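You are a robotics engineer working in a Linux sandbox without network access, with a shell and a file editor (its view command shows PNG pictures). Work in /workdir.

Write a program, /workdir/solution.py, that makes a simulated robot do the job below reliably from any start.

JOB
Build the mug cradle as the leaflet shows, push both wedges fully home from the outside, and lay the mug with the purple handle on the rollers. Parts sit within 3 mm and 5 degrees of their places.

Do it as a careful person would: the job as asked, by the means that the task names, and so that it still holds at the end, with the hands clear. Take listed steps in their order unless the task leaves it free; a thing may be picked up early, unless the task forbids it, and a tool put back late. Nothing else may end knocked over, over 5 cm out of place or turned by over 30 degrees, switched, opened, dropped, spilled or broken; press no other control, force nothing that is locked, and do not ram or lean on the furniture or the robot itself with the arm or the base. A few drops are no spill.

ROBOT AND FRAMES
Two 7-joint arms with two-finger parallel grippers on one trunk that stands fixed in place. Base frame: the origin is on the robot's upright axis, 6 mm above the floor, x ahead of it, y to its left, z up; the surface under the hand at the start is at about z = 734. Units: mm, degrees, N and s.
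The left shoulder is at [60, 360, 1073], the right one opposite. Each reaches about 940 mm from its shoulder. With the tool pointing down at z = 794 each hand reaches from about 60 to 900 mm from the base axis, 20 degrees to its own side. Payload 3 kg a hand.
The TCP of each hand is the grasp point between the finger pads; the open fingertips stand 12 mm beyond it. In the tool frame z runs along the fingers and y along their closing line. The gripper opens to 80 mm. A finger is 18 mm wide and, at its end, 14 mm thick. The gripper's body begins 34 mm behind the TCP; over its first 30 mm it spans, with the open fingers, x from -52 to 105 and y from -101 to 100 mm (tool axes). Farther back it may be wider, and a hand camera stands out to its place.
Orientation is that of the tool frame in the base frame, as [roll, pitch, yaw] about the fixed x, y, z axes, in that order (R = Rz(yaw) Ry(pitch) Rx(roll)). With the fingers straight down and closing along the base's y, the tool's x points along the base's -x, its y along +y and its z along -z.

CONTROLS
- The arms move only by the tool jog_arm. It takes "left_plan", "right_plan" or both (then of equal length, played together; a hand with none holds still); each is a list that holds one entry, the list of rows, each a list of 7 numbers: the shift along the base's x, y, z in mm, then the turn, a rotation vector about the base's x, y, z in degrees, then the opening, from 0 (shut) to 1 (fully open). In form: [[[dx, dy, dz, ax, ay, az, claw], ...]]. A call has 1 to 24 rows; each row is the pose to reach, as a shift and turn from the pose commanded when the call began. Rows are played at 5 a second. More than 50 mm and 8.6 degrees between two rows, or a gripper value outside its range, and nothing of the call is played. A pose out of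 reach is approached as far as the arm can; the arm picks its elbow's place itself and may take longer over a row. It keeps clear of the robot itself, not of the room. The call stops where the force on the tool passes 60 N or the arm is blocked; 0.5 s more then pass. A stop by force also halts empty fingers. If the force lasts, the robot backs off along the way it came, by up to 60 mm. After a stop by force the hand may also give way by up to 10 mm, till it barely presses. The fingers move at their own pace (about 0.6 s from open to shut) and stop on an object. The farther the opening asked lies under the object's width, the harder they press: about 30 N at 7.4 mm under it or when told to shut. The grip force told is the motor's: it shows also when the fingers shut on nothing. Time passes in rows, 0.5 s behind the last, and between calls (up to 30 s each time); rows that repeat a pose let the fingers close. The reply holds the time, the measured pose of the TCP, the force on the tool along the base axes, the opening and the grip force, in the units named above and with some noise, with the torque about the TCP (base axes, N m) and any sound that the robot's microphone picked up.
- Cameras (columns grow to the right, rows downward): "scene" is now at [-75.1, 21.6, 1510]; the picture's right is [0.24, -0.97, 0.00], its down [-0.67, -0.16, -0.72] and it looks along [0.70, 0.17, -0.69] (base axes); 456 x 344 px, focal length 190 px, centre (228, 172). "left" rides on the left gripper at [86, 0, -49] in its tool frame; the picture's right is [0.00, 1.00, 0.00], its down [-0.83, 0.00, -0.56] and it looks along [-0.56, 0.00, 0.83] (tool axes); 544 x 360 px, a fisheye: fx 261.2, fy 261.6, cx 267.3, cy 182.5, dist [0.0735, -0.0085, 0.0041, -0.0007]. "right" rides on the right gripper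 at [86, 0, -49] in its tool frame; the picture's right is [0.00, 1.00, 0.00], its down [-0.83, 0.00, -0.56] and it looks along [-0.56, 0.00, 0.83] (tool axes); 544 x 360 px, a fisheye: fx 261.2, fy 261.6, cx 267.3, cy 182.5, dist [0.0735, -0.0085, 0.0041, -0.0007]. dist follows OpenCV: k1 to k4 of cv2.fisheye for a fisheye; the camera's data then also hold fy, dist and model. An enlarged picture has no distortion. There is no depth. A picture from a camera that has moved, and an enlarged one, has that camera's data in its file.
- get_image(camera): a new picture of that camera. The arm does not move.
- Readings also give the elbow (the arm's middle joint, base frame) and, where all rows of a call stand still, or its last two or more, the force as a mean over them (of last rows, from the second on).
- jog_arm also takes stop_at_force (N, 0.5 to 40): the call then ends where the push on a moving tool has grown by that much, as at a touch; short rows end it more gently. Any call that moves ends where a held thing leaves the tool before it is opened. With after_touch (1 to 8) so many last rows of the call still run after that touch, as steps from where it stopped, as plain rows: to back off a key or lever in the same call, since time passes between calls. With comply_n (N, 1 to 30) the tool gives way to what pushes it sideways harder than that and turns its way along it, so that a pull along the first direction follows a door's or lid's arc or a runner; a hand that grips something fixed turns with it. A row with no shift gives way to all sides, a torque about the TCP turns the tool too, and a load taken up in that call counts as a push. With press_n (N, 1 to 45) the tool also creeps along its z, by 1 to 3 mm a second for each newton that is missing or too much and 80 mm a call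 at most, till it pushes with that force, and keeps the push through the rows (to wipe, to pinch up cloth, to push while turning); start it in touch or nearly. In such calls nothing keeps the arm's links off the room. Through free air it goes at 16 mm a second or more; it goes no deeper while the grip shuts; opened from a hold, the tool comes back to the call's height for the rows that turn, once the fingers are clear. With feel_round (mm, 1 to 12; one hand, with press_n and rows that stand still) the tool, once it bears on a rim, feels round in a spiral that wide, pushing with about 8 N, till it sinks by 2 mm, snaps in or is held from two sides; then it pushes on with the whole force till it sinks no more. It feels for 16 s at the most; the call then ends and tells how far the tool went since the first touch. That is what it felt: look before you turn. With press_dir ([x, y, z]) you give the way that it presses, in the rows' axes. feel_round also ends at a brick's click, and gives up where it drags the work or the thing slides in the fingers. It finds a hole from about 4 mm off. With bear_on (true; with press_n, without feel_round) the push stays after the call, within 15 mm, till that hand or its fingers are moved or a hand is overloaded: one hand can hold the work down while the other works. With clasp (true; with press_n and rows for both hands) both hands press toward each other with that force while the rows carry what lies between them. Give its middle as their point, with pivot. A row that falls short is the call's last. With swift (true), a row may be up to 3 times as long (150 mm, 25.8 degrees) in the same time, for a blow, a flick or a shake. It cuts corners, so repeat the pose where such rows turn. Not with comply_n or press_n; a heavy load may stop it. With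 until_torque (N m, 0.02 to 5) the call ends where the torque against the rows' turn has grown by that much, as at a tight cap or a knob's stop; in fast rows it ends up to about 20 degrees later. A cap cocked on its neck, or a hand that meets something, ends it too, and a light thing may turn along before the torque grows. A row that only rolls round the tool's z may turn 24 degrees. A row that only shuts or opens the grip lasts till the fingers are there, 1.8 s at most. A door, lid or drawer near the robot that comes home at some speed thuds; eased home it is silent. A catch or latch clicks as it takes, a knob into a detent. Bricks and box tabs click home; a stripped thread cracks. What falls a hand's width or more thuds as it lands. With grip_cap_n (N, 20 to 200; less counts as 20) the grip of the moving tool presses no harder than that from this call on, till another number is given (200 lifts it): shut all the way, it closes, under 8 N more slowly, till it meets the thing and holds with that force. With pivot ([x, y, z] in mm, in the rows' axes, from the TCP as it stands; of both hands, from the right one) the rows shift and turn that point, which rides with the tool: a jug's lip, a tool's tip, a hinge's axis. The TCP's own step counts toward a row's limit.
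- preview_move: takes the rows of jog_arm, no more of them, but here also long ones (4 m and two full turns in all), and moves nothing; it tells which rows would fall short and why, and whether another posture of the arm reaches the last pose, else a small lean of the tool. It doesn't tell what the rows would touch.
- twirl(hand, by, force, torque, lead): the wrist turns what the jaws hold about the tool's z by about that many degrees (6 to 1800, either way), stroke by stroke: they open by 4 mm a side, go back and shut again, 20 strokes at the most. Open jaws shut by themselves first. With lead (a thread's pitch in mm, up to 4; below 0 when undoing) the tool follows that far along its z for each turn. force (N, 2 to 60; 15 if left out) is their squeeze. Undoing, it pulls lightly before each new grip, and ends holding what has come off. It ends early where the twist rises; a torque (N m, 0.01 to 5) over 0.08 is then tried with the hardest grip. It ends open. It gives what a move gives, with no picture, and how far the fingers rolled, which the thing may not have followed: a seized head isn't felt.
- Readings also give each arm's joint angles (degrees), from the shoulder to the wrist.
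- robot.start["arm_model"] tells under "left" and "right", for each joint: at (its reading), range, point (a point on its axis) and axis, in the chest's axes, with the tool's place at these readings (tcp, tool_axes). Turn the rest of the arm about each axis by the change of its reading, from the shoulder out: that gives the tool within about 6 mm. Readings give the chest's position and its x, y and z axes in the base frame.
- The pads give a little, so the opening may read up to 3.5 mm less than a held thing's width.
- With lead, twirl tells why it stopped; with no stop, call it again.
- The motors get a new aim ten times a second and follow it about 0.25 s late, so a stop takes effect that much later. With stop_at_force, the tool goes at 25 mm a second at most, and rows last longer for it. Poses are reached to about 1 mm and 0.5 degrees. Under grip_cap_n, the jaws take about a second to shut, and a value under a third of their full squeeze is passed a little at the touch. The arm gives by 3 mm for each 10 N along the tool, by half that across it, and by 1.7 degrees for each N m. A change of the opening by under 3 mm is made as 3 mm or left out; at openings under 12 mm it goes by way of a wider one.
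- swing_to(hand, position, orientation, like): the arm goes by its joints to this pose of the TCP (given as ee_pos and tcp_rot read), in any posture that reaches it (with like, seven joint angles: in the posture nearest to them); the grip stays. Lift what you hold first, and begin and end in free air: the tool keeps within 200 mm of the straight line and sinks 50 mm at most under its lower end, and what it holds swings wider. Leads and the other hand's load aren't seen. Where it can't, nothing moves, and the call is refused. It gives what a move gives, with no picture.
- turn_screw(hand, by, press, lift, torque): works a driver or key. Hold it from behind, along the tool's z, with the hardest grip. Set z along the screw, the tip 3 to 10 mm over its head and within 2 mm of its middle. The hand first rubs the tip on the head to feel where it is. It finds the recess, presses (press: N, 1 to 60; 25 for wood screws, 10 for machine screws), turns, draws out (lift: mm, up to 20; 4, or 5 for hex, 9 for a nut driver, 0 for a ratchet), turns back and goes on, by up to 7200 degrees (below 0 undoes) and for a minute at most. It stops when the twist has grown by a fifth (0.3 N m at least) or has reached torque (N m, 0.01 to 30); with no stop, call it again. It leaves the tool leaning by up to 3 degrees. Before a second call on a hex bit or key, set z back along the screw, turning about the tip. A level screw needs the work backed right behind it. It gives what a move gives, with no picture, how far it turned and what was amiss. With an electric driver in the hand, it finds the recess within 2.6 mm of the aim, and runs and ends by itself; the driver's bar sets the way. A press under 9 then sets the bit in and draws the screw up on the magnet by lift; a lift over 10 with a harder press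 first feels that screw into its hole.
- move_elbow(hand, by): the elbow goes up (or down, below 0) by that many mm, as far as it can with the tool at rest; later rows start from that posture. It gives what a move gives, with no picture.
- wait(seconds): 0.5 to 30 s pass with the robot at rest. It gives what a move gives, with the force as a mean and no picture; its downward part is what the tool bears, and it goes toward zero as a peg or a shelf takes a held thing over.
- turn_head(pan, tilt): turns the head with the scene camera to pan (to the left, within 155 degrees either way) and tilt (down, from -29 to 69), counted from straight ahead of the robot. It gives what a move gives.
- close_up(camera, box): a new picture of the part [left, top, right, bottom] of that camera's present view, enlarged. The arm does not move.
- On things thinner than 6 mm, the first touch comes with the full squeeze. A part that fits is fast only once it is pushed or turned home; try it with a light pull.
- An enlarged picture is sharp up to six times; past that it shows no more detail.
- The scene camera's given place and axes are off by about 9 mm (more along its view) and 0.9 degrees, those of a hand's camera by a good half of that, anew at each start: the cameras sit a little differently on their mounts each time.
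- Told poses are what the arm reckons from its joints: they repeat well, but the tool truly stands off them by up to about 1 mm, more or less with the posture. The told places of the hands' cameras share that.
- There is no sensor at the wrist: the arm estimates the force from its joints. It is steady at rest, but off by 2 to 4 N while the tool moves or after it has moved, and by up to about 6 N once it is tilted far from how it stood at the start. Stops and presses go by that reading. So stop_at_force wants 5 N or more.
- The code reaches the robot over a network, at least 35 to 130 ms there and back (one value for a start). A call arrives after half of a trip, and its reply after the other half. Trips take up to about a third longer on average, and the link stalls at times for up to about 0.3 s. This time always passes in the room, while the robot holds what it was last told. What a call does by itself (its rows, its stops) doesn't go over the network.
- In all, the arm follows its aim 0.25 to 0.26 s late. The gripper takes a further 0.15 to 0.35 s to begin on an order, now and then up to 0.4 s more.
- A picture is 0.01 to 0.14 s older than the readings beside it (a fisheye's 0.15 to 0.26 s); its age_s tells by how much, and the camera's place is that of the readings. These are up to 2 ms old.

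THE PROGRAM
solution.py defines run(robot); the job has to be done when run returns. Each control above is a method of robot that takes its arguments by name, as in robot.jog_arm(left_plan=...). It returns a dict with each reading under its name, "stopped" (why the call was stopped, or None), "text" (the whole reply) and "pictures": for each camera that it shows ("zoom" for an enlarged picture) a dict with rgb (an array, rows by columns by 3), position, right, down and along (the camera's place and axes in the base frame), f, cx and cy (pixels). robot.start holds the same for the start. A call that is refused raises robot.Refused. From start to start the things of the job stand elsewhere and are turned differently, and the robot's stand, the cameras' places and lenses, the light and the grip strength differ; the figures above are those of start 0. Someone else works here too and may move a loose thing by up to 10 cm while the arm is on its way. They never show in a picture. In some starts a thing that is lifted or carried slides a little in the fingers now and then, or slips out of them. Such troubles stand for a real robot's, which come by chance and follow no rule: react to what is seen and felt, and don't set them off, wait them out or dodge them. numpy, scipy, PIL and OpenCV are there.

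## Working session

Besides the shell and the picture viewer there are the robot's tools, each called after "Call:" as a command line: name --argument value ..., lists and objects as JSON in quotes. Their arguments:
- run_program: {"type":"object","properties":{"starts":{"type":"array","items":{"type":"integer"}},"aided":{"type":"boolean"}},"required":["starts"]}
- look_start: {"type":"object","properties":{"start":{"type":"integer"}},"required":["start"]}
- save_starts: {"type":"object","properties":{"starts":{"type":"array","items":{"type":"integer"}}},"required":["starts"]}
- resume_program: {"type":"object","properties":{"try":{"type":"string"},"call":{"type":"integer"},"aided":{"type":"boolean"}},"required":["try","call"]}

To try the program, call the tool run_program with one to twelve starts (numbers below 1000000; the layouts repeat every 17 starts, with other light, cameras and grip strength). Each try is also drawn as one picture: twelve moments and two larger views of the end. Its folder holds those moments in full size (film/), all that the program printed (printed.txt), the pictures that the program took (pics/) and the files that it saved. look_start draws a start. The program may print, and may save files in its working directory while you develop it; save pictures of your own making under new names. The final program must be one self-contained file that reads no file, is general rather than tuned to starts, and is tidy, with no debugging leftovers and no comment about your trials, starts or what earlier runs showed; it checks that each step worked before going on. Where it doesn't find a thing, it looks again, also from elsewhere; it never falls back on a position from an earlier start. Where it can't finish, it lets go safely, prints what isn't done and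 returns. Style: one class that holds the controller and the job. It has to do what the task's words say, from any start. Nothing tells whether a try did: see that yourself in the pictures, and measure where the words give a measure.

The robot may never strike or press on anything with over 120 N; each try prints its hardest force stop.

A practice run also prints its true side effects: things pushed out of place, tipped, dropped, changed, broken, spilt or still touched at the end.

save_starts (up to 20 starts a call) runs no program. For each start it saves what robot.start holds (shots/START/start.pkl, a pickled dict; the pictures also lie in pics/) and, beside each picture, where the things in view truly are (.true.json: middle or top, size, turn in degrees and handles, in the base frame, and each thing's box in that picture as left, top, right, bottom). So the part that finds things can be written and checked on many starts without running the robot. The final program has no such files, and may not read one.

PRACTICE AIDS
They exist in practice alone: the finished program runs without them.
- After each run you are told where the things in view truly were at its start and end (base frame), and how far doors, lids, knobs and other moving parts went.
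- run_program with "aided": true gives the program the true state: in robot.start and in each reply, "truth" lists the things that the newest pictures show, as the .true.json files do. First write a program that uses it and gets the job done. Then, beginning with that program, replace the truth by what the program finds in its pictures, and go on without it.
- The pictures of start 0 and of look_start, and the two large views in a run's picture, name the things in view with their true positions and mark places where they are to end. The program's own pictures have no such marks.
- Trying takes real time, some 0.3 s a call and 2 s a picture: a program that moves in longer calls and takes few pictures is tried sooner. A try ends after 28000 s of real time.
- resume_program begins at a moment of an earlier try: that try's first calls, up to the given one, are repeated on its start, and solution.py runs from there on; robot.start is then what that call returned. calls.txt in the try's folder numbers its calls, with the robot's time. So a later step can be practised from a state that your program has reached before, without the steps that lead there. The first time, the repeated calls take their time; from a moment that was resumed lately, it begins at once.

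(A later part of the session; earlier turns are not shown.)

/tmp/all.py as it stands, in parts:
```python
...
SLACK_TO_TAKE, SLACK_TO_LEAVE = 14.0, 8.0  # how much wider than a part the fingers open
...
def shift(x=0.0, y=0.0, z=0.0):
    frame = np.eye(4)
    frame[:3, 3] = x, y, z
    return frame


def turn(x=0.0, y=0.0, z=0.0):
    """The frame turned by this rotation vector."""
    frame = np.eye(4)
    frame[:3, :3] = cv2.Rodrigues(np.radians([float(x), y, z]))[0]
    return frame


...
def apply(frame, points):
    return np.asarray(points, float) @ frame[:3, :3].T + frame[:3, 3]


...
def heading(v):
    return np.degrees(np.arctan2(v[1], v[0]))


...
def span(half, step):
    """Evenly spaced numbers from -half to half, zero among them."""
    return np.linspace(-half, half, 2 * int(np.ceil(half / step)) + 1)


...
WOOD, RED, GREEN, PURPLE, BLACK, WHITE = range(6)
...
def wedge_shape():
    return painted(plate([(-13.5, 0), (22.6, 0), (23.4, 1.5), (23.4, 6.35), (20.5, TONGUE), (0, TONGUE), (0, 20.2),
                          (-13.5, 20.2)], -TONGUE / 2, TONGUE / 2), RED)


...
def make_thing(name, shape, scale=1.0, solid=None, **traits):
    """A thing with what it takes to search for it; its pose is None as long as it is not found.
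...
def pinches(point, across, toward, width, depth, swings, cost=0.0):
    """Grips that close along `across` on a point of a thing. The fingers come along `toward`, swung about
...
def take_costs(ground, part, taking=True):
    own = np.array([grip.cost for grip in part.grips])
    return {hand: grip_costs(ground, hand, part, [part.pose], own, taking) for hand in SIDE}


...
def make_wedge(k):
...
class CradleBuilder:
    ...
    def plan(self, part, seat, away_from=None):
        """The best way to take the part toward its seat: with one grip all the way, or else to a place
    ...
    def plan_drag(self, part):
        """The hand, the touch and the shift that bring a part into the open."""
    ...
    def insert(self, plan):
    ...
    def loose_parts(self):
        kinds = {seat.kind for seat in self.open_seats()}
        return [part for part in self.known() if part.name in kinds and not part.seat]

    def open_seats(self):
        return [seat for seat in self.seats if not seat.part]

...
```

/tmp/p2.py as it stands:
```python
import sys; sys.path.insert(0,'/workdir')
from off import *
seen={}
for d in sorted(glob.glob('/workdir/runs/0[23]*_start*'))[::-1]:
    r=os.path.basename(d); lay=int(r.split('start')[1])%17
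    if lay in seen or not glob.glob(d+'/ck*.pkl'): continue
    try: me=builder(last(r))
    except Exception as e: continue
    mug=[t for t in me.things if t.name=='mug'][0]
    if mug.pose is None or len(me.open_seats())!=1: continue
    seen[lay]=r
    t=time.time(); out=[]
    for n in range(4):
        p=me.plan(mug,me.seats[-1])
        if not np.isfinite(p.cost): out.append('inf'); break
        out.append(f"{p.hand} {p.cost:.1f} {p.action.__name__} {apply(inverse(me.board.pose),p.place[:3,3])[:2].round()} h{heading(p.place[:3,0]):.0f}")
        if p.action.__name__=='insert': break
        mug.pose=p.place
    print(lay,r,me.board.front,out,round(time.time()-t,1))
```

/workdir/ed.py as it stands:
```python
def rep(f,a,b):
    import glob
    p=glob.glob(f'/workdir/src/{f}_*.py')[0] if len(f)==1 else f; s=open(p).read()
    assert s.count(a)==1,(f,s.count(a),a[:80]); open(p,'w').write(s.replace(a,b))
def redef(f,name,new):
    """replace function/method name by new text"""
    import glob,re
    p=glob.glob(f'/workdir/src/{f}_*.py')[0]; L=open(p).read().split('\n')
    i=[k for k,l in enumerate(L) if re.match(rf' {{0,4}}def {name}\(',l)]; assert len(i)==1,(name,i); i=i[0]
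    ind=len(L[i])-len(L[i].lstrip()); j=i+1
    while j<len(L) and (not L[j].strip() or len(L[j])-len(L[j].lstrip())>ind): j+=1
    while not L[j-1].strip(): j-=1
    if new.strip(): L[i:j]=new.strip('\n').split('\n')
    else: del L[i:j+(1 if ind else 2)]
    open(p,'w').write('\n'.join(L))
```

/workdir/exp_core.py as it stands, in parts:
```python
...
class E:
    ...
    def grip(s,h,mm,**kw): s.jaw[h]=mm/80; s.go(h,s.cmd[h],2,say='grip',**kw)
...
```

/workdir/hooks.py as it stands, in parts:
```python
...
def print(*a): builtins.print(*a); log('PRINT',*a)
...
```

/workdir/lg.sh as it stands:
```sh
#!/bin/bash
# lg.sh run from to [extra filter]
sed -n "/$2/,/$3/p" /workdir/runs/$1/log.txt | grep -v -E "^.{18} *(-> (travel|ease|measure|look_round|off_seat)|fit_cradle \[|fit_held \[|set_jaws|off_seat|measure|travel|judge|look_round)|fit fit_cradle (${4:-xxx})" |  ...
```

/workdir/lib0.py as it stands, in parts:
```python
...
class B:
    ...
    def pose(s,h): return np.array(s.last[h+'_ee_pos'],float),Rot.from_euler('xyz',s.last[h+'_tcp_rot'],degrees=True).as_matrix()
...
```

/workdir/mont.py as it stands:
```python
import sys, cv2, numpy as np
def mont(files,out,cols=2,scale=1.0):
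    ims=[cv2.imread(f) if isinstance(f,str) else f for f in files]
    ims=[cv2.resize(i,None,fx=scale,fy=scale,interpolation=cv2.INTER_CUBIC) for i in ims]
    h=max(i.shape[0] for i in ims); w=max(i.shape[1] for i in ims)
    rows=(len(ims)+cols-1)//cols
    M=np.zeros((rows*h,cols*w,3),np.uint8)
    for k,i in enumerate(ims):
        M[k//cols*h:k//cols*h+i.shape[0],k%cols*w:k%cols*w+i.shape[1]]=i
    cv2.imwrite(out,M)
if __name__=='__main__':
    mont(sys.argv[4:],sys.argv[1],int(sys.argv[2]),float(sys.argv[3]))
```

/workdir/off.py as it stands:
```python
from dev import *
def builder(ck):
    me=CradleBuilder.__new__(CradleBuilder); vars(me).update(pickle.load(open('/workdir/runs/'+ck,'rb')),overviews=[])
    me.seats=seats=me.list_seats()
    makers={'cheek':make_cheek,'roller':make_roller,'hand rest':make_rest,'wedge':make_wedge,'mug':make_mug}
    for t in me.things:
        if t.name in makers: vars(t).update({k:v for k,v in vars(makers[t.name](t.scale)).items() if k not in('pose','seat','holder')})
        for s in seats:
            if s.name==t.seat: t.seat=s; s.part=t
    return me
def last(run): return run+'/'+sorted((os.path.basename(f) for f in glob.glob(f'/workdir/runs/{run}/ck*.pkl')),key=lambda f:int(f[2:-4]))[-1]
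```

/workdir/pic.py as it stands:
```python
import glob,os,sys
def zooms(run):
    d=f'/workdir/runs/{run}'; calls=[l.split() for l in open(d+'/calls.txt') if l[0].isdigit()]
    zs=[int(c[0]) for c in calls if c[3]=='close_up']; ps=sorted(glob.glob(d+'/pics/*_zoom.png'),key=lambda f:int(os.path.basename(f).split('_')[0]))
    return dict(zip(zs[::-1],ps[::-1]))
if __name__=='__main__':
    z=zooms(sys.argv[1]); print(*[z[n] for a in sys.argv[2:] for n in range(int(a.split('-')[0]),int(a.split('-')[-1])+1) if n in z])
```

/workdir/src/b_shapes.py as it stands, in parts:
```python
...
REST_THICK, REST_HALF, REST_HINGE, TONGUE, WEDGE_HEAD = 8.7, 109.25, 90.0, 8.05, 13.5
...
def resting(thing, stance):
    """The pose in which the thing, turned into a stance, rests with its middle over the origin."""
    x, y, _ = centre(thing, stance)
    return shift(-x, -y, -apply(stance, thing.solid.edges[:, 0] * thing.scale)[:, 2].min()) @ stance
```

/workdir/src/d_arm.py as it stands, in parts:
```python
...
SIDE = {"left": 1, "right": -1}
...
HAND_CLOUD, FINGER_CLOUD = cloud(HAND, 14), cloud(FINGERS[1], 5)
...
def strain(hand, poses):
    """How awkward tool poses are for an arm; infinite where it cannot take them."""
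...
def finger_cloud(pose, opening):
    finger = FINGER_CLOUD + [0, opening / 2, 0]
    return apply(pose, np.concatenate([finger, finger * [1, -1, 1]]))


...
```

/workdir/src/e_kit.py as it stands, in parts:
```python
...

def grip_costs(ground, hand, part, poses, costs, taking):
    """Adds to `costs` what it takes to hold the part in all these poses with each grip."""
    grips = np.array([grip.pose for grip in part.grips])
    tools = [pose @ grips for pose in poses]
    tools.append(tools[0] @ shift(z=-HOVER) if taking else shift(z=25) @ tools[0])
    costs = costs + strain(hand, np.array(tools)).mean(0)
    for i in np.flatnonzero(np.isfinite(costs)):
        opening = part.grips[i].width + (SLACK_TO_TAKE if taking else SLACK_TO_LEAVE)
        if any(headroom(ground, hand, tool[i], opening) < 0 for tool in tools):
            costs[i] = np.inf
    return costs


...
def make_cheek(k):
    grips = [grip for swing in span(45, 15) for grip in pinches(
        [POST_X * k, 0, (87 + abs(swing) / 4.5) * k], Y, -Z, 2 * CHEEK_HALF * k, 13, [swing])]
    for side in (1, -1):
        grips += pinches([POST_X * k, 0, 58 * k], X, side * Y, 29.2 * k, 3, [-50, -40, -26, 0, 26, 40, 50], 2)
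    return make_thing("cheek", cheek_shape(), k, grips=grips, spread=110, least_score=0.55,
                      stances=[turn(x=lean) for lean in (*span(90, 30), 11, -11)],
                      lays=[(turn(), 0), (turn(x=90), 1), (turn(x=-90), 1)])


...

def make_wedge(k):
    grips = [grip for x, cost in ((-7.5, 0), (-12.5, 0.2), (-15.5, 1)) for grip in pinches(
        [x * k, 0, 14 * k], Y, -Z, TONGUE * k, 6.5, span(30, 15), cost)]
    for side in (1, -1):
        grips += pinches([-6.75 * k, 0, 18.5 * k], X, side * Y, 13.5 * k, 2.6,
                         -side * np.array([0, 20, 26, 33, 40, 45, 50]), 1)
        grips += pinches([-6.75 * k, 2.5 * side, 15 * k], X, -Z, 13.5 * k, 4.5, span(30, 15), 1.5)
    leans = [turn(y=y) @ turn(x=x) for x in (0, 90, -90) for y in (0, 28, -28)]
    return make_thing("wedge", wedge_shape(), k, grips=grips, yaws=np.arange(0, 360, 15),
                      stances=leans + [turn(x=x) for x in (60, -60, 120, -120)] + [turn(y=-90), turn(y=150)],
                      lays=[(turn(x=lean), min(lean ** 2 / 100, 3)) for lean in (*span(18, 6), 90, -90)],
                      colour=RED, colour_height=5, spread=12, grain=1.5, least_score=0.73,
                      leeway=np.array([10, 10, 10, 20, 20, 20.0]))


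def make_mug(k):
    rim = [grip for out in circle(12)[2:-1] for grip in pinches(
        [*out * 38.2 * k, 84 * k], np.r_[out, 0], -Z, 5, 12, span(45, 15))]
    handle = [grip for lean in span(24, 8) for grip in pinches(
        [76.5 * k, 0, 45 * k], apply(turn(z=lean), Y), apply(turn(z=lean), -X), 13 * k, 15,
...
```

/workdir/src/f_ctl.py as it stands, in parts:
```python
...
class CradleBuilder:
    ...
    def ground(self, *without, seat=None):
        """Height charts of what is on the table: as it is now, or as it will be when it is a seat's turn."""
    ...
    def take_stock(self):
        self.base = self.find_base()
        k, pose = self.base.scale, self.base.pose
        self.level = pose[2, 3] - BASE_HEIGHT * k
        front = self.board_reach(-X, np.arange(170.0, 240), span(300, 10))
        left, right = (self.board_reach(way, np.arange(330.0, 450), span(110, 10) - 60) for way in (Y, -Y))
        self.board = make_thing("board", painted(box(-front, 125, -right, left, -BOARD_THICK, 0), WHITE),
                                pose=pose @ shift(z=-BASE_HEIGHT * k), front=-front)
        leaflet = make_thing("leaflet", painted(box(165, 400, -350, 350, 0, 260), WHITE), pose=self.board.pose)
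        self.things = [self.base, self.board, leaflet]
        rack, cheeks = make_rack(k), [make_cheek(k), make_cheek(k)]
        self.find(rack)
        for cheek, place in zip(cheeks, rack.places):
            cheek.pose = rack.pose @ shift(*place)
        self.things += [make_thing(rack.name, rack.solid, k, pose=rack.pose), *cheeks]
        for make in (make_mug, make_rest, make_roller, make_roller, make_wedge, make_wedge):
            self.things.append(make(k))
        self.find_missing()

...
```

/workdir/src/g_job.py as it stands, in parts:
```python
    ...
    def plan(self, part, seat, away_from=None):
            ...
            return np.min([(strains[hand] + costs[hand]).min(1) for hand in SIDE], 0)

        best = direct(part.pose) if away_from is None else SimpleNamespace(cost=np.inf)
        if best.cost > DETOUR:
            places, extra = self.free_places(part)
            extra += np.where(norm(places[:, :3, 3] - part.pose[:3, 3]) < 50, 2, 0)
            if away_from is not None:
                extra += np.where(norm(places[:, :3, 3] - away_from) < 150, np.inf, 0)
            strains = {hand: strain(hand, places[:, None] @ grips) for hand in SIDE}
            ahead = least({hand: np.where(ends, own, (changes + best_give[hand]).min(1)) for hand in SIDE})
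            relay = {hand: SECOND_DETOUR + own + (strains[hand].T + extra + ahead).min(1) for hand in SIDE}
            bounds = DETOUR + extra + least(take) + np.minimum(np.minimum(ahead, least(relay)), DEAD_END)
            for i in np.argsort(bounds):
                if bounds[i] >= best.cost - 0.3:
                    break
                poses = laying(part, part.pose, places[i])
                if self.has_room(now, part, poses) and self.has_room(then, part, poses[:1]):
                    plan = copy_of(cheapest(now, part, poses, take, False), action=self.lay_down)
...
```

```bash
cd /workdir && python3 mont.py /tmp/m.jpg 3 0.7 $(python3 pic.py 043_start345 196-196 204-205) $(python3 pic.py 044_start353 458-463); W=200 ./lg.sh 044_start353 "^ 373" "xxxx" "base|cheek|roller|hand|wedge" | grep -v -E "holds|best_of|face |play|survey|find|park|ease|held 2|advance" | head -58 | grep -E "search|plan|drag|PRINT|examine|mount"; W=200 ./lg.sh 044_start353 "^ 331" "^ 344" | grep -E "play|examine"
```

```text
373 search 0.88 wedge <[642. 16.4 754.4] x-132 z[-0.89, -0.46, -0.0]> sup 0.99/305 |err [-0.1 0.6 -1.6] yaw -152.0 tilt 90 cpu 2
373 -> examine True cpu 2.5
373 plan wedge right wedge
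373 -> plan plan(left,0,cost inf,place <[642. 16.4 753.4] x-132 z[-0.89, -0.46, -0.0]>) cpu 0.4
373 plan_drag wedge
373 -> plan_drag ns cpu 1.3
373 plan wedge right wedge
373 -> plan plan(left,0,cost inf,place <[642. 16.4 753.4] x-132 z[-0.89, -0.46, -0.0]>) cpu 0.3
373 plan wedge right wedge
373 -> plan plan(left,17,cost 2.2,place <[624.6 184.8 748.6] x-133 z[-0.44, -0.04, 0.9]>) cpu 0.1
380 insert plan(left,17,cost 2.2,place <[624.6 184.8 748.6] x-133 z[-0.44, -0.04, 0.9]>)
418 -> mount None cpu 60.6
418 mount left wedge
418 plan wedge left wedge
418 -> plan plan(left,0,cost inf,place <[642. 16.4 753.4] x-132 z[-0.89, -0.46, -0.0]>) cpu 0.4
418 plan_drag wedge
418 -> plan_drag ns cpu 1.3
418 plan wedge left wedge
418 -> plan plan(left,0,cost inf,place <[642. 16.4 753.4] x-132 z[-0.89, -0.46, -0.0]>) cpu 0.3
418 plan_drag wedge
418 -> plan_drag ns cpu 1.4
418 PRINT left wedge: there is no way to take the wedge
427 examine wedge [632.9 11.6 744.6] 0
433 search 0.88 wedge <[641.7 16.6 754.9] x-124 z[-0.89, -0.46, -0.0]> sup 1.00/306 |err [-0.4 0.9 -1.1] yaw -152.0 tilt 90 cpu 2
433 -> examine True cpu 2.6
433 plan wedge left wedge
433 -> plan plan(left,0,cost inf,place <[641.7 16.6 753.4] x-124 z[-0.89, -0.46, -0.0]>) cpu 0.4
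433 plan_drag wedge
433 -> plan_drag ns cpu 0.9
433 plan wedge left wedge
433 -> plan plan(left,0,cost inf,place <[641.7 16.6 753.4] x-124 z[-0.89, -0.46, -0.0]>) cpu 0.3
433 plan_drag wedge
433 -> plan_drag ns cpu 0.9
433 PRINT left wedge: there is no way to take the wedge
442 examine wedge [632.6 11.9 744.6] 0
448 search 0.88 wedge <[642. 16.4 754.1] x-147 z[-0.89, -0.46, -0.0]> sup 1.00/307 |err [-0.2 0.6 -1.9] yaw -152.0 tilt 90 cpu 2
448 -> examine True cpu 2.7
448 plan wedge left wedge
448 -> plan plan(left,0,cost inf,place <[642. 16.4 753.4] x-147 z[-0.89, -0.46, -0.0]>) cpu 0.4
448 plan_drag wedge
448 -> plan_drag ns cpu 1.3
331 -> examine True cpu 2.5
332 play right 5 [-0.19, -0.04, 0.13] [-0.01, -0.22, 0.32] F [0.8, -2.3, 2.8] open 0.0 j [ 4 43 26]
333 play right 2 [0.11, -0.04, -0.28] [0.07, -0.27, 0.32] F [1.0, -1.5, -0.1] open 0.0 j [ 4 44 26]
334 play right 9 [0.41, 1.06, 9.02] [0.07, -0.27, -0.18] F [-1.8, -2.3, 1.9] open 0.0 j [ 5 45 25]
335 play right 2 [0.1, -0.8, 1.4] [0.0, -0.0, -0.0] F [-1.4, -0.2, 4.2] open 0.0 j [ 5 45 25]
336 play right 6 [0.08, -1.0, 0.98] [0.0, -0.0, -0.0] F [-1.1, -0.9, 4.0] open 0.0 j [ 8 49 25]
337 play right 5 [0.05, -0.1, -0.51] [-0.06, 0.5, 0.07] F [-1.2, 0.0, 0.5] open 0.0 j [ 7 46 26]
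337 examine wedge [618.9 -54.8 744.6] 0
338 play right 7 [-0.66, -0.42, -0.24] [0.33, 0.18, 0.02] F [-1.0, -2.1, 0.3] open 80.1 j [10 40 24]
340 play right 10 [-0.09, 0.05, -0.18] [0.31, 0.17, 0.33] F [0.7, -0.7, 0.5] open 80.1 j [16 13 17]
342 play right 14 [-0.12, 0.1, -0.18] [-0.16, 0.15, -0.12] F [-2.4, 0.8, 1.7] open 80.1 j [-23 20 43]
343 -> examine False cpu 11.7
344 play right 13 [-0.2, -0.2, 0.31] [-0.3, 0.0, -0.08] F [-0.6, -0.5, -0.7] open 80.1 j [-19 6 33]
```

View /tmp/m.jpg

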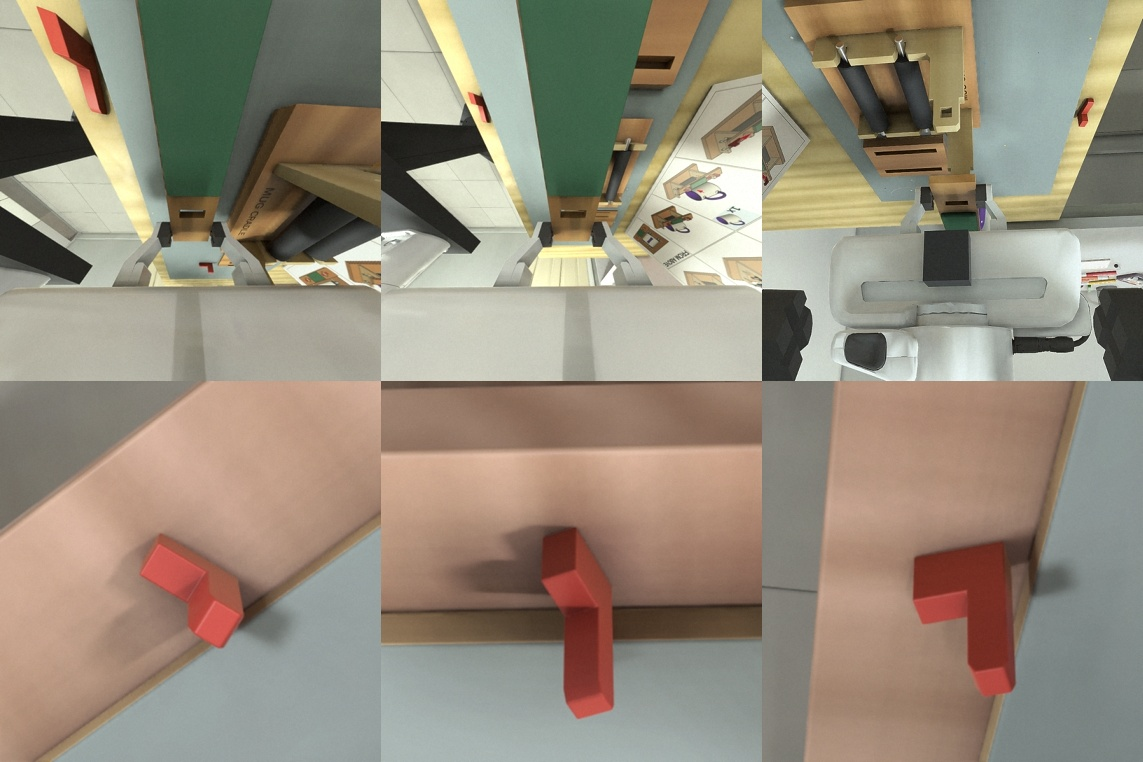

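```bash
cd /workdir && sed -n 1,14p src/b_shapes.py; grep -n "def wedge_shape" -A6 src/b_shapes.py; grep -n "def rest_shape" -A9 src/b_shapes.py; cat > /tmp/s1.py <<'E'
import sys; sys.path.insert(0,'/workdir')
from off import *
rng=np.random.default_rng(1)
me=builder('044_start353/ck418.pkl'); seat=me.open_seats()[0]
w=[t for t in me.loose_parts() if t.name=='wedge'][0]
def chain():
    out=[]
    for n in range(4):
        p=me.plan(w,seat)
        if not np.isfinite(p.cost): d=me.plan_drag(w); out.append('inf drag %.1f'%d.cost); break
        out.append(f"{p.hand[0]}{p.index} {p.cost:.1f} {p.action.__name__}")
        if p.action.__name__=='insert': break
        w.pose=p.place
    return out
print(chain())
for name,st in eval(sys.argv[1]):
  for i in range(int(sys.argv[2])):
    x=rng.choice([rng.uniform(-180,-100),me.board.front-rng.uniform(15,30)]); y=rng.uniform(-250,250); yaw=rng.uniform(0,360)
    R=turn(z=yaw)@resting(w,st)
    w.pose=me.board.pose@shift(x,y,-12*(x<me.board.front))@R
    print(name,round(x),round(y),round(yaw),chain())
E
python3 - <<'E'
from ed import *
rep('e','''    for side in (1, -1):
        grips += pinches([-6.75 * k, 0, 18.5 * k]''','''    for x, z, depth, cost in ((-2, 10, 6.5, 2), (8, 5.5, 4, 3), (20, 5.5, 4, 4)):
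        grips += pinches([x * k, 0, z * k], Y, -Z, TONGUE * k, depth, [35, 45, 55], cost)
    for side in (1, -1):
        grips += pinches([-6.75 * k, 0, 18.5 * k]''')
E
python3 /tmp/s1.py "[('up',turn(y=-90)),('roof',turn(y=160))]" 10
```

```text
# The kit at its nominal size; the size of the kit at hand is measured as one common scale.
# Base: origin in the middle of its top, x toward the back.  Cheek: origin in the middle of its tab,
# level with its shoulders, the post toward -x.  Roller: along x.  Hand rest: origin under its middle,
# long side along y.  Wedge: origin under the front of its head, tip toward x.  Mug: handle toward x.
BOARD_THICK, BASE_HALF, BASE_HEIGHT, SLOT_X, SLOT_Y = 12.0, (80.5, 102.5), 19.2, 12.2, 62.6
CHEEK_HALF, TAB_HALF, TAB_DEPTH, POST_X, POST_TOP, LEDGE = 4.35, 43.9, 13.9, -69.35, 107.0, 79.55
NOTCH_X, NOTCH_FLOOR, CHEEK_BACK, EYELET_Z = 27.35, 13.0, 28.8, 93.6
ROLLER_RADIUS, ROLLER_HALF, AXLE_RADIUS, AXLE_HALF = 11.7, 55.2, 3.9, 74.0
REST_THICK, REST_HALF, REST_HINGE, TONGUE, WEDGE_HEAD = 8.7, 109.25, 90.0, 8.05, 13.5
MUG_RADIUS, MUG_HEIGHT = 40.1, 94.2
HANDLE_PATH = [(44, 17.4), (50, 16.1), (56, 15.5), (61.4, 16.5), (66.5, 19.3), (72, 24.8), (76, 32), (77.5, 40),
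               (77.2, 48), (75.3, 57.5), (71.9, 66.2), (68.9, 71.2), (65.1, 75.2), (59, 78.9), (52, 80.1), (45, 78.8)]


45:def wedge_shape():
46-    return painted(plate([(-13.5, 0), (22.6, 0), (23.4, 1.5), (23.4, 6.35), (20.5, TONGUE), (0, TONGUE), (0, 20.2),
47-                          (-13.5, 20.2)], -TONGUE / 2, TONGUE / 2), RED)
48-
49-
50-def mug_shape():
51-    r, h = MUG_RADIUS, MUG_HEIGHT
39:def rest_shape():
40-    holes = [slab(rectangle(-11.4, 11.4, y - 5.15, y + 5.15), 0, REST_THICK, hole=True) for y in (SLOT_Y, -SLOT_Y)]
41-    return joined(box(-20.5, 20.5, -REST_HALF, REST_HALF, 0, REST_THICK), *holes,
42-                  painted(box(-18.2, 18.2, -38.8, 38.8, REST_THICK, 13.9), GREEN))
43-
44-
45-def wedge_shape():
46-    return painted(plate([(-13.5, 0), (22.6, 0), (23.4, 1.5), (23.4, 6.35), (20.5, TONGUE), (0, TONGUE), (0, 20.2),
47-                          (-13.5, 20.2)], -TONGUE / 2, TONGUE / 2), RED)
48-
['l37 11.2 lay_down', 'l4 0.7 insert']
up -139 224 112 ['inf drag 3.7']
up -146 -45 198 ['inf drag 6.3']
up -220 -85 284 ['r43 11.3 lay_down', 'l4 0.2 insert']
up -216 -183 145 ['inf drag 7.6']
up -164 -110 175 ['inf drag 6.5']
up -223 112 195 ['inf drag 4.9']
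up -158 8 42 ['l37 11.2 lay_down', 'l4 0.7 insert']
up -221 57 330 ['r37 10.1 lay_down', 'l4 0.2 insert']
up -217 -219 231 ['inf drag 4.6']
up -112 -120 302 ['inf drag 6.0']
roof -217 -176 295 ['inf drag 7.7']
roof -221 -154 289 ['inf drag 7.7']
roof -165 181 316 ['inf drag 6.6']
roof -213 -246 232 ['inf drag 8.1']
roof -222 -142 230 ['inf drag 7.8']
roof -116 -175 174 ['inf drag 6.6']
roof -215 -238 242 ['inf drag 8.0']
roof -221 193 238 ['inf drag 7.7']
roof -221 166 23 ['inf drag 8.0']
roof -114 -62 114 ['inf drag 7.7']
```

```bash
cd /workdir && python3 - <<'E'
from ed import *
redef('e','make_wedge','''def make_wedge(k):
    """A wedge that stands on its head or on both its ends is set down askew, so that it falls on its side."""
    grips = [grip for x, cost in ((-7.5, 0), (-12.5, 0.2), (-15.5, 1)) for grip in pinches(
        [x * k, 0, 14 * k], Y, -Z, TONGUE * k, 6.5, span(30, 15), cost)]
    for side in (1, -1):
        grips += pinches([-6.75 * k, 0, 18.5 * k], X, side * Y, 13.5 * k, 2.6,
                         -side * np.array([0, 20, 26, 33, 40, 45, 50]), 1)
        grips += pinches([-6.75 * k, 2.5 * side, 15 * k], X, -Z, 13.5 * k, 4.5, span(30, 15), 1.5)
    upended = [turn(y=-90), turn(y=150)]
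    for stance, x in zip(upended, (14, -9)):
        grips += pinches([x * k, 0, 4 * k], Y, -stance[2, :3], TONGUE * k, 5, span(30, 15), 2)
    leans = [turn(y=y) @ turn(x=x) for x in (0, 90, -90) for y in (0, 28, -28)]
    return make_thing("wedge", wedge_shape(), k, grips=grips, yaws=np.arange(0, 360, 15),
                      stances=leans + [turn(x=x) for x in (60, -60, 120, -120)] + upended,
                      lays=[(turn(x=lean), min(lean ** 2 / 100, 3)) for lean in (*span(18, 6), 90, -90)]
                      + [(turn(x=30) @ stance, 20) for stance in upended],
                      colour=RED, colour_height=5, spread=12, grain=1.5, least_score=0.73,
                      leeway=np.array([10, 10, 10, 20, 20, 20.0]))
''')
E
sed -i "s/for n in range(4):/for n in range(int(sys.argv[3])):/" /tmp/s1.py; time python3 /tmp/s1.py "[('up',turn(y=-90)),('roof',turn(y=150))]" 7 1;  time python3 /tmp/s1.py "[('s+',turn(x=90)),('s-',turn(x=-90)),('n',turn())]" 7 4
```

```text
['l82 42.4 lay_down']
up -139 224 112 ['l81 43.2 lay_down']
up -146 -45 198 ['r83 42.2 lay_down']
up -220 -85 284 ['l82 41.8 lay_down']
up -216 -183 145 ['r83 42.4 lay_down']
up -164 -110 175 ['r83 42.1 lay_down']
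up -223 112 195 ['r85 42.5 lay_down']
up -158 8 42 ['inf drag 3.5']
roof -221 57 330 ['l92 51.5 lay_down']
roof -217 -219 231 ['r93 51.5 lay_down']
roof -112 -120 302 ['inf drag 6.1']
roof -217 -176 295 ['l92 51.5 lay_down']
roof -221 -154 289 ['l92 51.5 lay_down']
roof -165 181 316 ['l92 51.5 lay_down']
roof -213 -246 232 ['r93 51.4 lay_down']
['l82 42.4 lay_down', 'l82 42.4 lay_down', 'l82 42.3 lay_down', 'l82 42.4 lay_down']
s+ -139 224 112 ['l57 11.5 lay_down', 'l4 0.3 insert']
s+ -146 -45 198 ['inf drag 5.3']
s+ -220 -85 284 ['l66 9.3 lay_down', 'l4 0.5 insert']
s+ -216 -183 145 ['inf drag inf']
s+ -164 -110 175 ['inf drag 2.7']
s+ -223 112 195 ['inf drag 6.7']
s+ -158 8 42 ['inf drag 4.0']
s- -221 57 330 ['l32 9.1 lay_down', 'l4 0.1 insert']
s- -217 -219 231 ['inf drag inf']
s- -112 -120 302 ['inf drag 3.2']
s- -217 -176 295 ['r33 22.8 lay_down', 'r31 22.3 lay_down', 'l34 8.3 lay_down', 'l4 0.1 insert']
s- -221 -154 289 ['r31 22.3 lay_down', 'r31 22.3 lay_down', 'l34 8.3 lay_down', 'l4 0.1 insert']
s- -165 181 316 ['l34 8.5 lay_down', 'l4 0.1 insert']
s- -213 -246 232 ['inf drag inf']
n -222 -142 230 ['l75 6.4 lay_down', 'l4 0.2 insert']
n -116 -175 174 ['l8 2.0 insert']
n -215 -238 242 ['l75 6.5 lay_down', 'l4 0.2 insert']
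n -221 193 238 ['l75 6.3 lay_down', 'l4 0.2 insert']
n -221 166 23 ['l4 0.4 insert']
n -114 -62 114 ['l63 9.1 lay_down', 'l4 0.4 insert']
n -212 -247 94 ['r72 6.4 lay_down', 'l4 0.2 insert']
real	0m17.567s
user	0m16.735s
sys	0m0.893s

real	0m49.187s
user	0m46.989s
sys	0m2.037s
```

```bash
cd /workdir && python3 - <<'E'
from ed import *
rep('e','''    upended = [turn''','''        for x, height in ((-6.75, 20.2), (14, TONGUE)):
            grips += pinches([x * k, 0, height / 2 * k], Z, side * Y, height * k, 2.6, span(20, 20), 2.5)
    upended = [turn''')
E
time python3 /tmp/s1.py "[('s+',turn(x=90)),('s-',turn(x=-90))]" 9 5 | cut -c1-170
```

```text
['l106 42.4 lay_down', 'l106 42.4 lay_down', 'l106 42.3 lay_down', 'l106 42.4 lay_down', 'l106 42.3 lay_down']
s+ -139 224 112 ['l69 11.5 lay_down', 'l4 0.3 insert']
s+ -146 -45 198 ['r98 24.2 lay_down', 'l73 8.6 lay_down', 'l4 0.4 insert']
s+ -220 -85 284 ['l78 9.3 lay_down', 'l4 0.5 insert']
s+ -216 -183 145 ['l98 24.3 lay_down', 'l71 10.3 lay_down', 'l4 0.5 insert']
s+ -164 -110 175 ['r92 24.3 lay_down', 'l73 8.4 lay_down', 'l4 0.4 insert']
s+ -223 112 195 ['l98 24.5 lay_down', 'l71 10.3 lay_down', 'l4 0.5 insert']
s+ -158 8 42 ['l94 24.9 lay_down', 'l71 10.3 lay_down', 'l4 0.5 insert']
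s+ -221 57 330 ['l78 9.2 lay_down', 'l4 0.5 insert']
s+ -217 -219 231 ['inf drag inf']
s- -112 -120 302 ['inf drag 3.2']
s- -217 -176 295 ['r33 22.8 lay_down', 'r31 22.3 lay_down', 'l34 8.3 lay_down', 'l4 0.1 insert']
s- -221 -154 289 ['r31 22.3 lay_down', 'r31 22.3 lay_down', 'l34 8.3 lay_down', 'l4 0.1 insert']
s- -165 181 316 ['l34 8.5 lay_down', 'l4 0.1 insert']
s- -213 -246 232 ['r63 24.2 lay_down', 'r34 9.7 lay_down', 'l4 0.2 insert']
s- -222 -142 230 ['r63 24.2 lay_down', 'r34 9.7 lay_down', 'l4 0.2 insert']
s- -116 -175 174 ['r34 8.5 lay_down', 'l4 0.2 insert']
s- -215 -238 242 ['l62 23.9 lay_down', 'l34 8.5 lay_down', 'l4 0.1 insert']
s- -221 193 238 ['l62 24.1 lay_down', 'l34 8.5 lay_down', 'l4 0.1 insert']
real	0m42.493s
user	0m40.115s
sys	0m1.823s
```

```bash
cd /workdir && cat > /tmp/s2.py <<'E'
import sys; sys.path.insert(0,'/workdir')
from off import *
me=builder('044_start353/ck418.pkl'); seat=me.open_seats()[0]
w=[t for t in me.loose_parts() if t.name=='wedge'][0]
w.pose=me.board.pose@shift(-221,-154,-12)@turn(z=289)@resting(w,turn(x=-90))
for n in range(4):
    p=me.plan(w,seat); print(p.hand,p.index,p.cost,p.action.__name__,p.place[:3,3],heading(p.place[:3,0]),p.place[2,:3])
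    w.pose=p.place
    c=take_costs(me.ground(w),w); print({h:{int(i):round(c[h][i],1) for i in np.flatnonzero(np.isfinite(c[h]))} for h in c})
    if p.action.__name__=='insert': break
E
python3 /tmp/s2.py | sed 's/np.float64//g' | cut -c1-600 | head -6
```

```text
right 31 22.277047736697387 lay_down [ 694.03 -126.94  755.68] -24.578994074383164 [ 0. -1. -0.]
{'left': {30: (1.9), 31: (3.0), 33: (2.7), 35: (2.9), 37: (3.3), 54: (3.1), 55: (3.8), 56: (3.7), 57: (4.5), 60: (3.1), 61: (3.8)}, 'right': {31: (1.0), 33: (1.4), 35: (1.7), 37: (4.7), 54: (3.4), 55: (3.3), 56: (2.9), 57: (3.0), 58: (3.3), 59: (3.5), 60: (3.4), 61: (3.3), 62: (2.9), 63: (3.0), 64: (3.3), 65: (3.5)}}
right 31 22.302811126493317 lay_down [ 723.2  -168.27  755.72] 5.421012116725729 [ 0. -1. -0.]
{'left': {32: (2.0), 34: (2.0), 54: (5.1), 55: (5.1)}, 'right': {30: (2.2), 31: (1.1), 33: (1.4), 35: (1.7), 37: (2.1), 39: (2.6), 41: (3.0), 43: (3.5), 54: (3.1), 55: (3.8), 56: (2.7), 57: (3.5), 58: (3.1), 59: (3.9), 60: (3.1), 61: (3.8), 62: (2.7), 63: (3.5), 64: (4.1), 65: (4.9)}}
left 34 8.328819832491439 lay_down [665.09 242.2  751.87] -54.579000758750766 [ 0.   -0.1   0.99]
{'left': {0: (0.9), 2: (0.2), 4: (0.0), 10: (1.1), 12: (0.4), 14: (0.2), 16: (0.4), 20: (1.9), 22: (1.2), 24: (1.0), 26: (1.2), 34: (3.1), 36: (3.0), 38: (3.0), 40: (3.0), 42: (3.1), 43: (3.5), 50: (2.1), 51: (2.1), 52: (2.6), 53: (2.8), 86: (2.1), 87: (2.1), 88: (2.6), 89: (2.8)}, 'right': {38: (3.6), 40: (3.6), 42: (3.7), 43: (3.0), 52: (4.3), 53: (3.5), 88: (3.6), 89: (2.8)}}
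```

```bash
cd /workdir && python3 - <<'E'
from ed import *
rep('e','''def grip_costs(''','''def scrapes(part, places, level):
    """For each place and each grip: whether the hand would come too near to a bare surface at that level."""
    _, first, which = np.unique(places[:, 2].round(3), axis=0, return_index=True, return_inverse=True)
    bodies = np.array([apply(grip.pose, HAND_CLOUD) for grip in part.grips])
    fingers = np.array([finger_cloud(grip.pose, grip.width + SLACK_TO_LEAVE) for grip in part.grips])
    room = [np.minimum((bodies @ up[:3]).min(1) - 3.5, (fingers @ up[:3]).min(1) - 0.4) + up[3] - level
            for up in places[first, 2]]
    return np.less(room, 0)[which.ravel()]


def grip_costs(''')
rep('g','''            strains = {hand: strain(hand, places[:, None] @ grips) for hand in SIDE}
''','''            too_low = scrapes(part, places, self.level)
            strains = {hand: np.where(too_low, np.inf, strain(hand, places[:, None] @ grips)) for hand in SIDE}
''')
E
time python3 /tmp/s1.py "[('s+',turn(x=90)),('s-',turn(x=-90))]" 9 5 | cut -c1-170 | tail -12; python3 /tmp/p2.py | cut -c1-130 | head -6
```

```text
s+ -158 8 42 ['r95 26.0 lay_down', 'r71 10.4 lay_down', 'l4 1.2 insert']
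s+ -221 57 330 ['r71 10.1 lay_down', 'l4 1.2 insert']
s+ -217 -219 231 ['inf drag inf']
s- -112 -120 302 ['inf drag 3.2']
s- -217 -176 295 ['r33 23.7 lay_down', 'l34 9.2 lay_down', 'l2 0.6 insert']
s- -221 -154 289 ['r31 23.2 lay_down', 'l34 9.2 lay_down', 'l2 0.6 insert']
s- -165 181 316 ['l34 9.6 lay_down', 'l2 0.6 insert']
s- -213 -246 232 ['l62 24.8 lay_down', 'l34 9.3 lay_down', 'l2 0.6 insert']
s- -222 -142 230 ['l62 24.8 lay_down', 'l34 9.3 lay_down', 'l2 0.6 insert']
s- -116 -175 174 ['r32 9.4 lay_down', 'l4 0.1 insert']
s- -215 -238 242 ['l62 24.7 lay_down', 'l34 9.3 lay_down', 'l2 0.6 insert']
s- -221 193 238 ['l62 25.0 lay_down', 'l34 9.3 lay_down', 'l2 0.6 insert']
13 039_start319 -194.0 ['left 13.0 lay_down [-92. 291.] h-145', 'left 7.7 insert [-92. 291.] h-145'] 1.2
12 039_start318 -198.0 ['left 11.3 lay_down [-100.  183.] h127', 'left 6.4 insert [-100.  183.] h127'] 2.2
11 039_start317 -197.0 ['left 8.5 lay_down [-136. -130.] h154', 'right 4.2 insert [-136. -130.] h154'] 1.7
8 039_start314 -192.0 ['left 8.5 lay_down [-112. -171.] h149', 'right 3.9 insert [-112. -171.] h149'] 1.8
7 038_start313 -201.0 ['left 9.3 lay_down [-138. -170.] h144', 'right 4.2 insert [-138. -170.] h144'] 2.6
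6 038_start312 -200.0 ['left 6.3 insert [-112.  297.] h123'] 0.3
real	1m9.103s
user	1m5.373s
sys	0m3.016s
```

```bash
cd /workdir && cat th.py | head -40; W=180 ./lg.sh 044_start352 "mount mug" "xxxx" "base|cheek|roller|wedge|hand" | grep -E "plan\(|PRINT|!|search|regrip|nearest_free|set_aside|held FAIL" | cut -c1-170 | head -50
```

```text
# offline test of the look after the lift
from off import *
import re,json,sys
from PIL import Image
def cases(run):
    d=f'runs/{run}'; calls=[l.split() for l in open(d+'/calls.txt') if l[0].isdigit()]
    zs=[int(c[0]) for c in calls if c[3]=='close_up']; ps=sorted(glob.glob(d+'/pics/*_zoom.png'),key=lambda f:int(os.path.basename(f).split('_')[0]))
    if len(zs)!=len(ps): print(run,'mismatch',len(zs),len(ps))
    pic=dict(zip(zs,ps)); L=open(d+'/log.txt').read().split('\n'); cks=sorted(int(os.path.basename(f)[2:-4]) for f in glob.glob(d+'/ck*.pkl'))
    for i,l in enumerate(L):
        m=re.search(r'watch_held ([a-z ]+) \[(\w+)\]',l)
        if m and m.group(1)!='mug':
            h=re.search(r'^ *(\d+).* held 1 err \[(.*?)\].* d \[(.*?)\] from grip \[(.*?)\]',L[i+2]); 
            t=[j for j in range(i-14,i) if re.search(' take '+m.group(2),L[j])]
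            if not h or not t: continue
            p=re.search(r'(insert|lay_down) plan\(\w+,(\d+)',L[i+3])
            if p: gi=int(p.group(2))
            else:
                pl=[re.search(r'-> plan plan\((\w+),(\d+),cost ([\d.]+)',L[j]) for j in range(t[0]-4,t[0])]; pl={int(p.group(2)) for p in pl if p and p.group(1)==m.group(2)}
                if len(pl)!=1: continue
                gi=pl.pop()
            n=int(h.group(1)); op=[float(x) for x in re.findall(r'open ([\d.]+)','\n'.join(L[i-4:i]))]
            if n in pic: yield run,n,m.group(1),m.group(2),gi,np.array(h.group(2).split(),float),np.array(h.group(4).split(),float),op,pic[n],max(c for c in cks if c<n)
def setup(c):
    run,n,name,hand,gi,err,d,op,pic,ck=c
    me=builder(f'{run}/ck{ck}.pkl'); j=json.load(open(pic[:-3]+'json')); j['rgb']=np.array(Image.open(pic))[:,:,:3]
    v=make_view(j,me.cameras[hand]); tool=v.told@inverse(me.cameras[hand].mount); v.tools={hand:tool}; v.screens=hand_screens(tool,op[-1])
    part=min((t for t in me.things if t.name==name and not t.seat),key=lambda t:1e3 if t.pose is None else norm(t.pose[:3,3]-tool[:3,3]))
    part.grip=part.grips[gi]; part.pose=inverse(part.grip.pose); part.holder=hand
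    truth=centre(part,tool@displaced(part.pose,d))-err
    return me,v,part,tool,truth
if __name__=='__main__':
  for run in sys.argv[1:]:
    for c in cases(os.path.basename(run)):
        try: me,v,part,tool,truth=setup(c)
        except Exception as e: print(repr(e)); continue
        b=part.pose; e0=centre(part,tool@b)-truth; t0=time.time()
        try: me.fit_held([v],part); f=''
        except Setback: f='FAILED'
        e=centre(part,tool@part.pose)-truth
377 -> plan plan(left,34,cost 11.6,place <[677.4 291.9 760.1] x-143 z[-0.0, 0.0, 1.0]>) cpu 2.6
384 lay_down plan(left,34,cost 11.6,place <[677.4 291.9 760.1] x-143 z[-0.0, 0.0, 1.0]>)
396 search 0.72 mug <[678.9 291. 760.9] x-145 z[0.0, -0.0, 1.0]> sup 0.90/404 |err [-0.3 -0.6 2.2] yaw 35.0 tilt 0 cpu 6
396 -> plan plan(left,171,cost 6.8,place <[678.9 291. 760.4] x-145 z[0.0, -0.0, 1.0]>) cpu 0.2
402 PRINT mug: the mug has slipped out of the fingers
415 search 0.74 mug <[680. 291.7 761. ] x-145 z[0.0, -0.0, 1.0]> sup 0.91/405 |err [-0.3 -0.9 2.3] yaw 35.0 tilt 0 cpu 7
415 -> plan plan(left,171,cost 6.8,place <[680. 291.7 760.3] x-145 z[0.0, -0.0, 1.0]>) cpu 0.2
421 PRINT mug: the mug has slipped out of the fingers
434 search 0.71 mug <[680.3 291.7 760.9] x-145 z[0.0, -0.0, 1.0]> sup 0.90/398 |err [ 0. -0.9 2.2] yaw 35.0 tilt 0 cpu 7
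434 -> plan plan(left,171,cost 6.8,place <[680.3 291.7 760.3] x-145 z[0.0, -0.0, 1.0]>) cpu 0.2
440 PRINT mug: the mug has slipped out of the fingers
453 search 0.73 mug <[680.2 291.8 760.8] x-145 z[0.0, -0.0, 1.0]> sup 0.91/408 |err [-0.1 -0.7 2.1] yaw 35.0 tilt 0 cpu 7
453 -> plan plan(left,171,cost 6.8,place <[680.2 291.8 760.3] x-145 z[0.0, -0.0, 1.0]>) cpu 0.2
458 insert plan(left,171,cost 6.8,place <[680.2 291.8 760.3] x-145 z[0.0, -0.0, 1.0]>)
461 regrip mug ns <[800.5 140.6 837.4] x0 z[0.12, -0.99, 0.0]>
461 nearest_free_place mug [[<[800.5 140.6 837.4] x0 z[0.12, -0.99, 0.0]>,0]]
461 PRINT mug: there is no room to lay the mug down
467 set_aside mug
467 nearest_free_place mug [[<[0. 0. 0.] x0 z[0.0, 0.0, 1.0]>,0],[<[637.4 261.6 792.7] x-138 z[0.79, 0.53, 0.32]>,10]]
467 -> nearest_free_place <[658. 269.4 760.2] x157 z[-0.0, 0.0, 1.0]> cpu 0.0
470 ! {'stopped in row 10 (left hand)': 'the force on the tool changed by as much as was asked; the c'}
480 search 0.23 mug <[602.4 282. 786.2] x14 z[-0.12, 0.99, 0.01]> sup 0.25/69 |err [ -9.6 153.3 -22.3] yaw 66.0 tilt 90 cpu 25
490 search 0.72 mug <[573.3 208. 798.7] x-113 z[0.92, -0.4, 0.01]> sup 0.94/361 |err [-0.2 -0.6 1.4] yaw 66.0 tilt 90 cpu 7
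490 -> plan plan(left,0,cost inf,place <[573.3 208. 798.7] x-113 z[0.92, -0.4, 0.01]>) cpu 0.1
490 -> plan_drag plan(left,5604,cost 6.1,place <[605.7 194.6 798.7] x-113 z[0.92, -0.4, 0.01]>) cpu 5.3
490 drag plan(left,5604,cost 6.1,place <[605.7 194.6 798.7] x-113 z[0.92, -0.4, 0.01]>)
492 ! {'stopped in row 8 (left hand)': 'the force on the tool changed by as much as was asked; the c'}
501 search 0.72 mug <[605.8 195.1 798.4] x-113 z[0.92, -0.4, 0.01]> sup 0.94/337 |err [ 0.1 -0.7 1.2] yaw 66.0 tilt 90 cpu 7
501 -> plan plan(left,0,cost inf,place <[605.8 195.1 798.6] x-113 z[0.92, -0.4, 0.01]>) cpu 0.1
501 -> plan_drag plan(left,3130,cost 6.0,place <[605.8 160.1 798.6] x-113 z[0.92, -0.4, 0.01]>) cpu 5.0
501 drag plan(left,3130,cost 6.0,place <[605.8 160.1 798.6] x-113 z[0.92, -0.4, 0.01]>)
503 ! {'stopped in row 8 (left hand)': 'the force on the tool changed by as much as was asked; the c'}
512 search 0.73 mug <[605.7 161. 798.5] x-113 z[0.92, -0.4, 0.01]> sup 0.96/344 |err [ 0. -0.7 1.3] yaw 66.0 tilt 90 cpu 7
512 -> plan plan(left,0,cost inf,place <[605.7 161. 798.7] x-113 z[0.92, -0.4, 0.01]>) cpu 0.1
512 -> plan_drag plan(right,3420,cost 5.9,place <[605.7 126. 798.7] x-113 z[0.92, -0.4, 0.01]>) cpu 4.9
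512 drag plan(right,3420,cost 5.9,place <[605.7 126. 798.7] x-113 z[0.92, -0.4, 0.01]>)
517 ! {'stopped in row 9 (right hand)': 'the force on the tool changed by as much as was asked; the c'}
528 search 0.74 mug <[606.2 126.7 798.3] x-114 z[0.91, -0.41, 0.01]> sup 0.96/338 |err [ 0.4 -1.1 1.1] yaw 66.0 tilt 90 cpu 7
528 -> plan plan(left,0,cost inf,place <[606.2 126.7 798.6] x-114 z[0.91, -0.41, 0.01]>) cpu 0.1
528 -> plan_drag plan(right,5094,cost 5.6,place <[619.6 94.4 798.6] x-114 z[0.91, -0.41, 0.01]>) cpu 4.8
528 drag plan(right,5094,cost 5.6,place <[619.6 94.4 798.6] x-114 z[0.91, -0.41, 0.01]>)
532 ! {'stopped in row 9 (right hand)': 'the force on the tool changed by as much as was asked; the c'}
542 search 0.75 mug <[620.2 97.6 798.5] x-116 z[0.9, -0.44, 0.01]> sup 0.96/336 |err [ 0.2 -0.3 1.2] yaw 64.0 tilt 90 cpu 7
542 -> plan_drag plan(left,3922,cost 5.8,place <[620.2 62.6 798.7] x-116 z[0.9, -0.44, 0.01]>) cpu 4.5
542 drag plan(left,3922,cost 5.8,place <[620.2 62.6 798.7] x-116 z[0.9, -0.44, 0.01]>)
545 ! {'stopped in row 8 (left hand)': 'the force on the tool changed by as much as was asked; the c'}
554 search 0.73 mug <[619.7 63.3 798.5] x-116 z[0.9, -0.44, 0.01]> sup 0.94/335 |err [-0.4 -0.7 1.1] yaw 64.0 tilt 90 cpu 7
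554 -> plan plan(left,0,cost inf,place <[619.7 63.3 798.7] x-116 z[0.9, -0.44, 0.01]>) cpu 0.1
554 -> plan plan(left,0,cost inf,place <[619.7 63.3 798.7] x-116 z[0.9, -0.44, 0.01]>) cpu 0.1
554 -> plan_drag plan(left,3117,cost 6.0,place <[619.7 28.3 798.7] x-116 z[0.9, -0.44, 0.01]>) cpu 4.8
```

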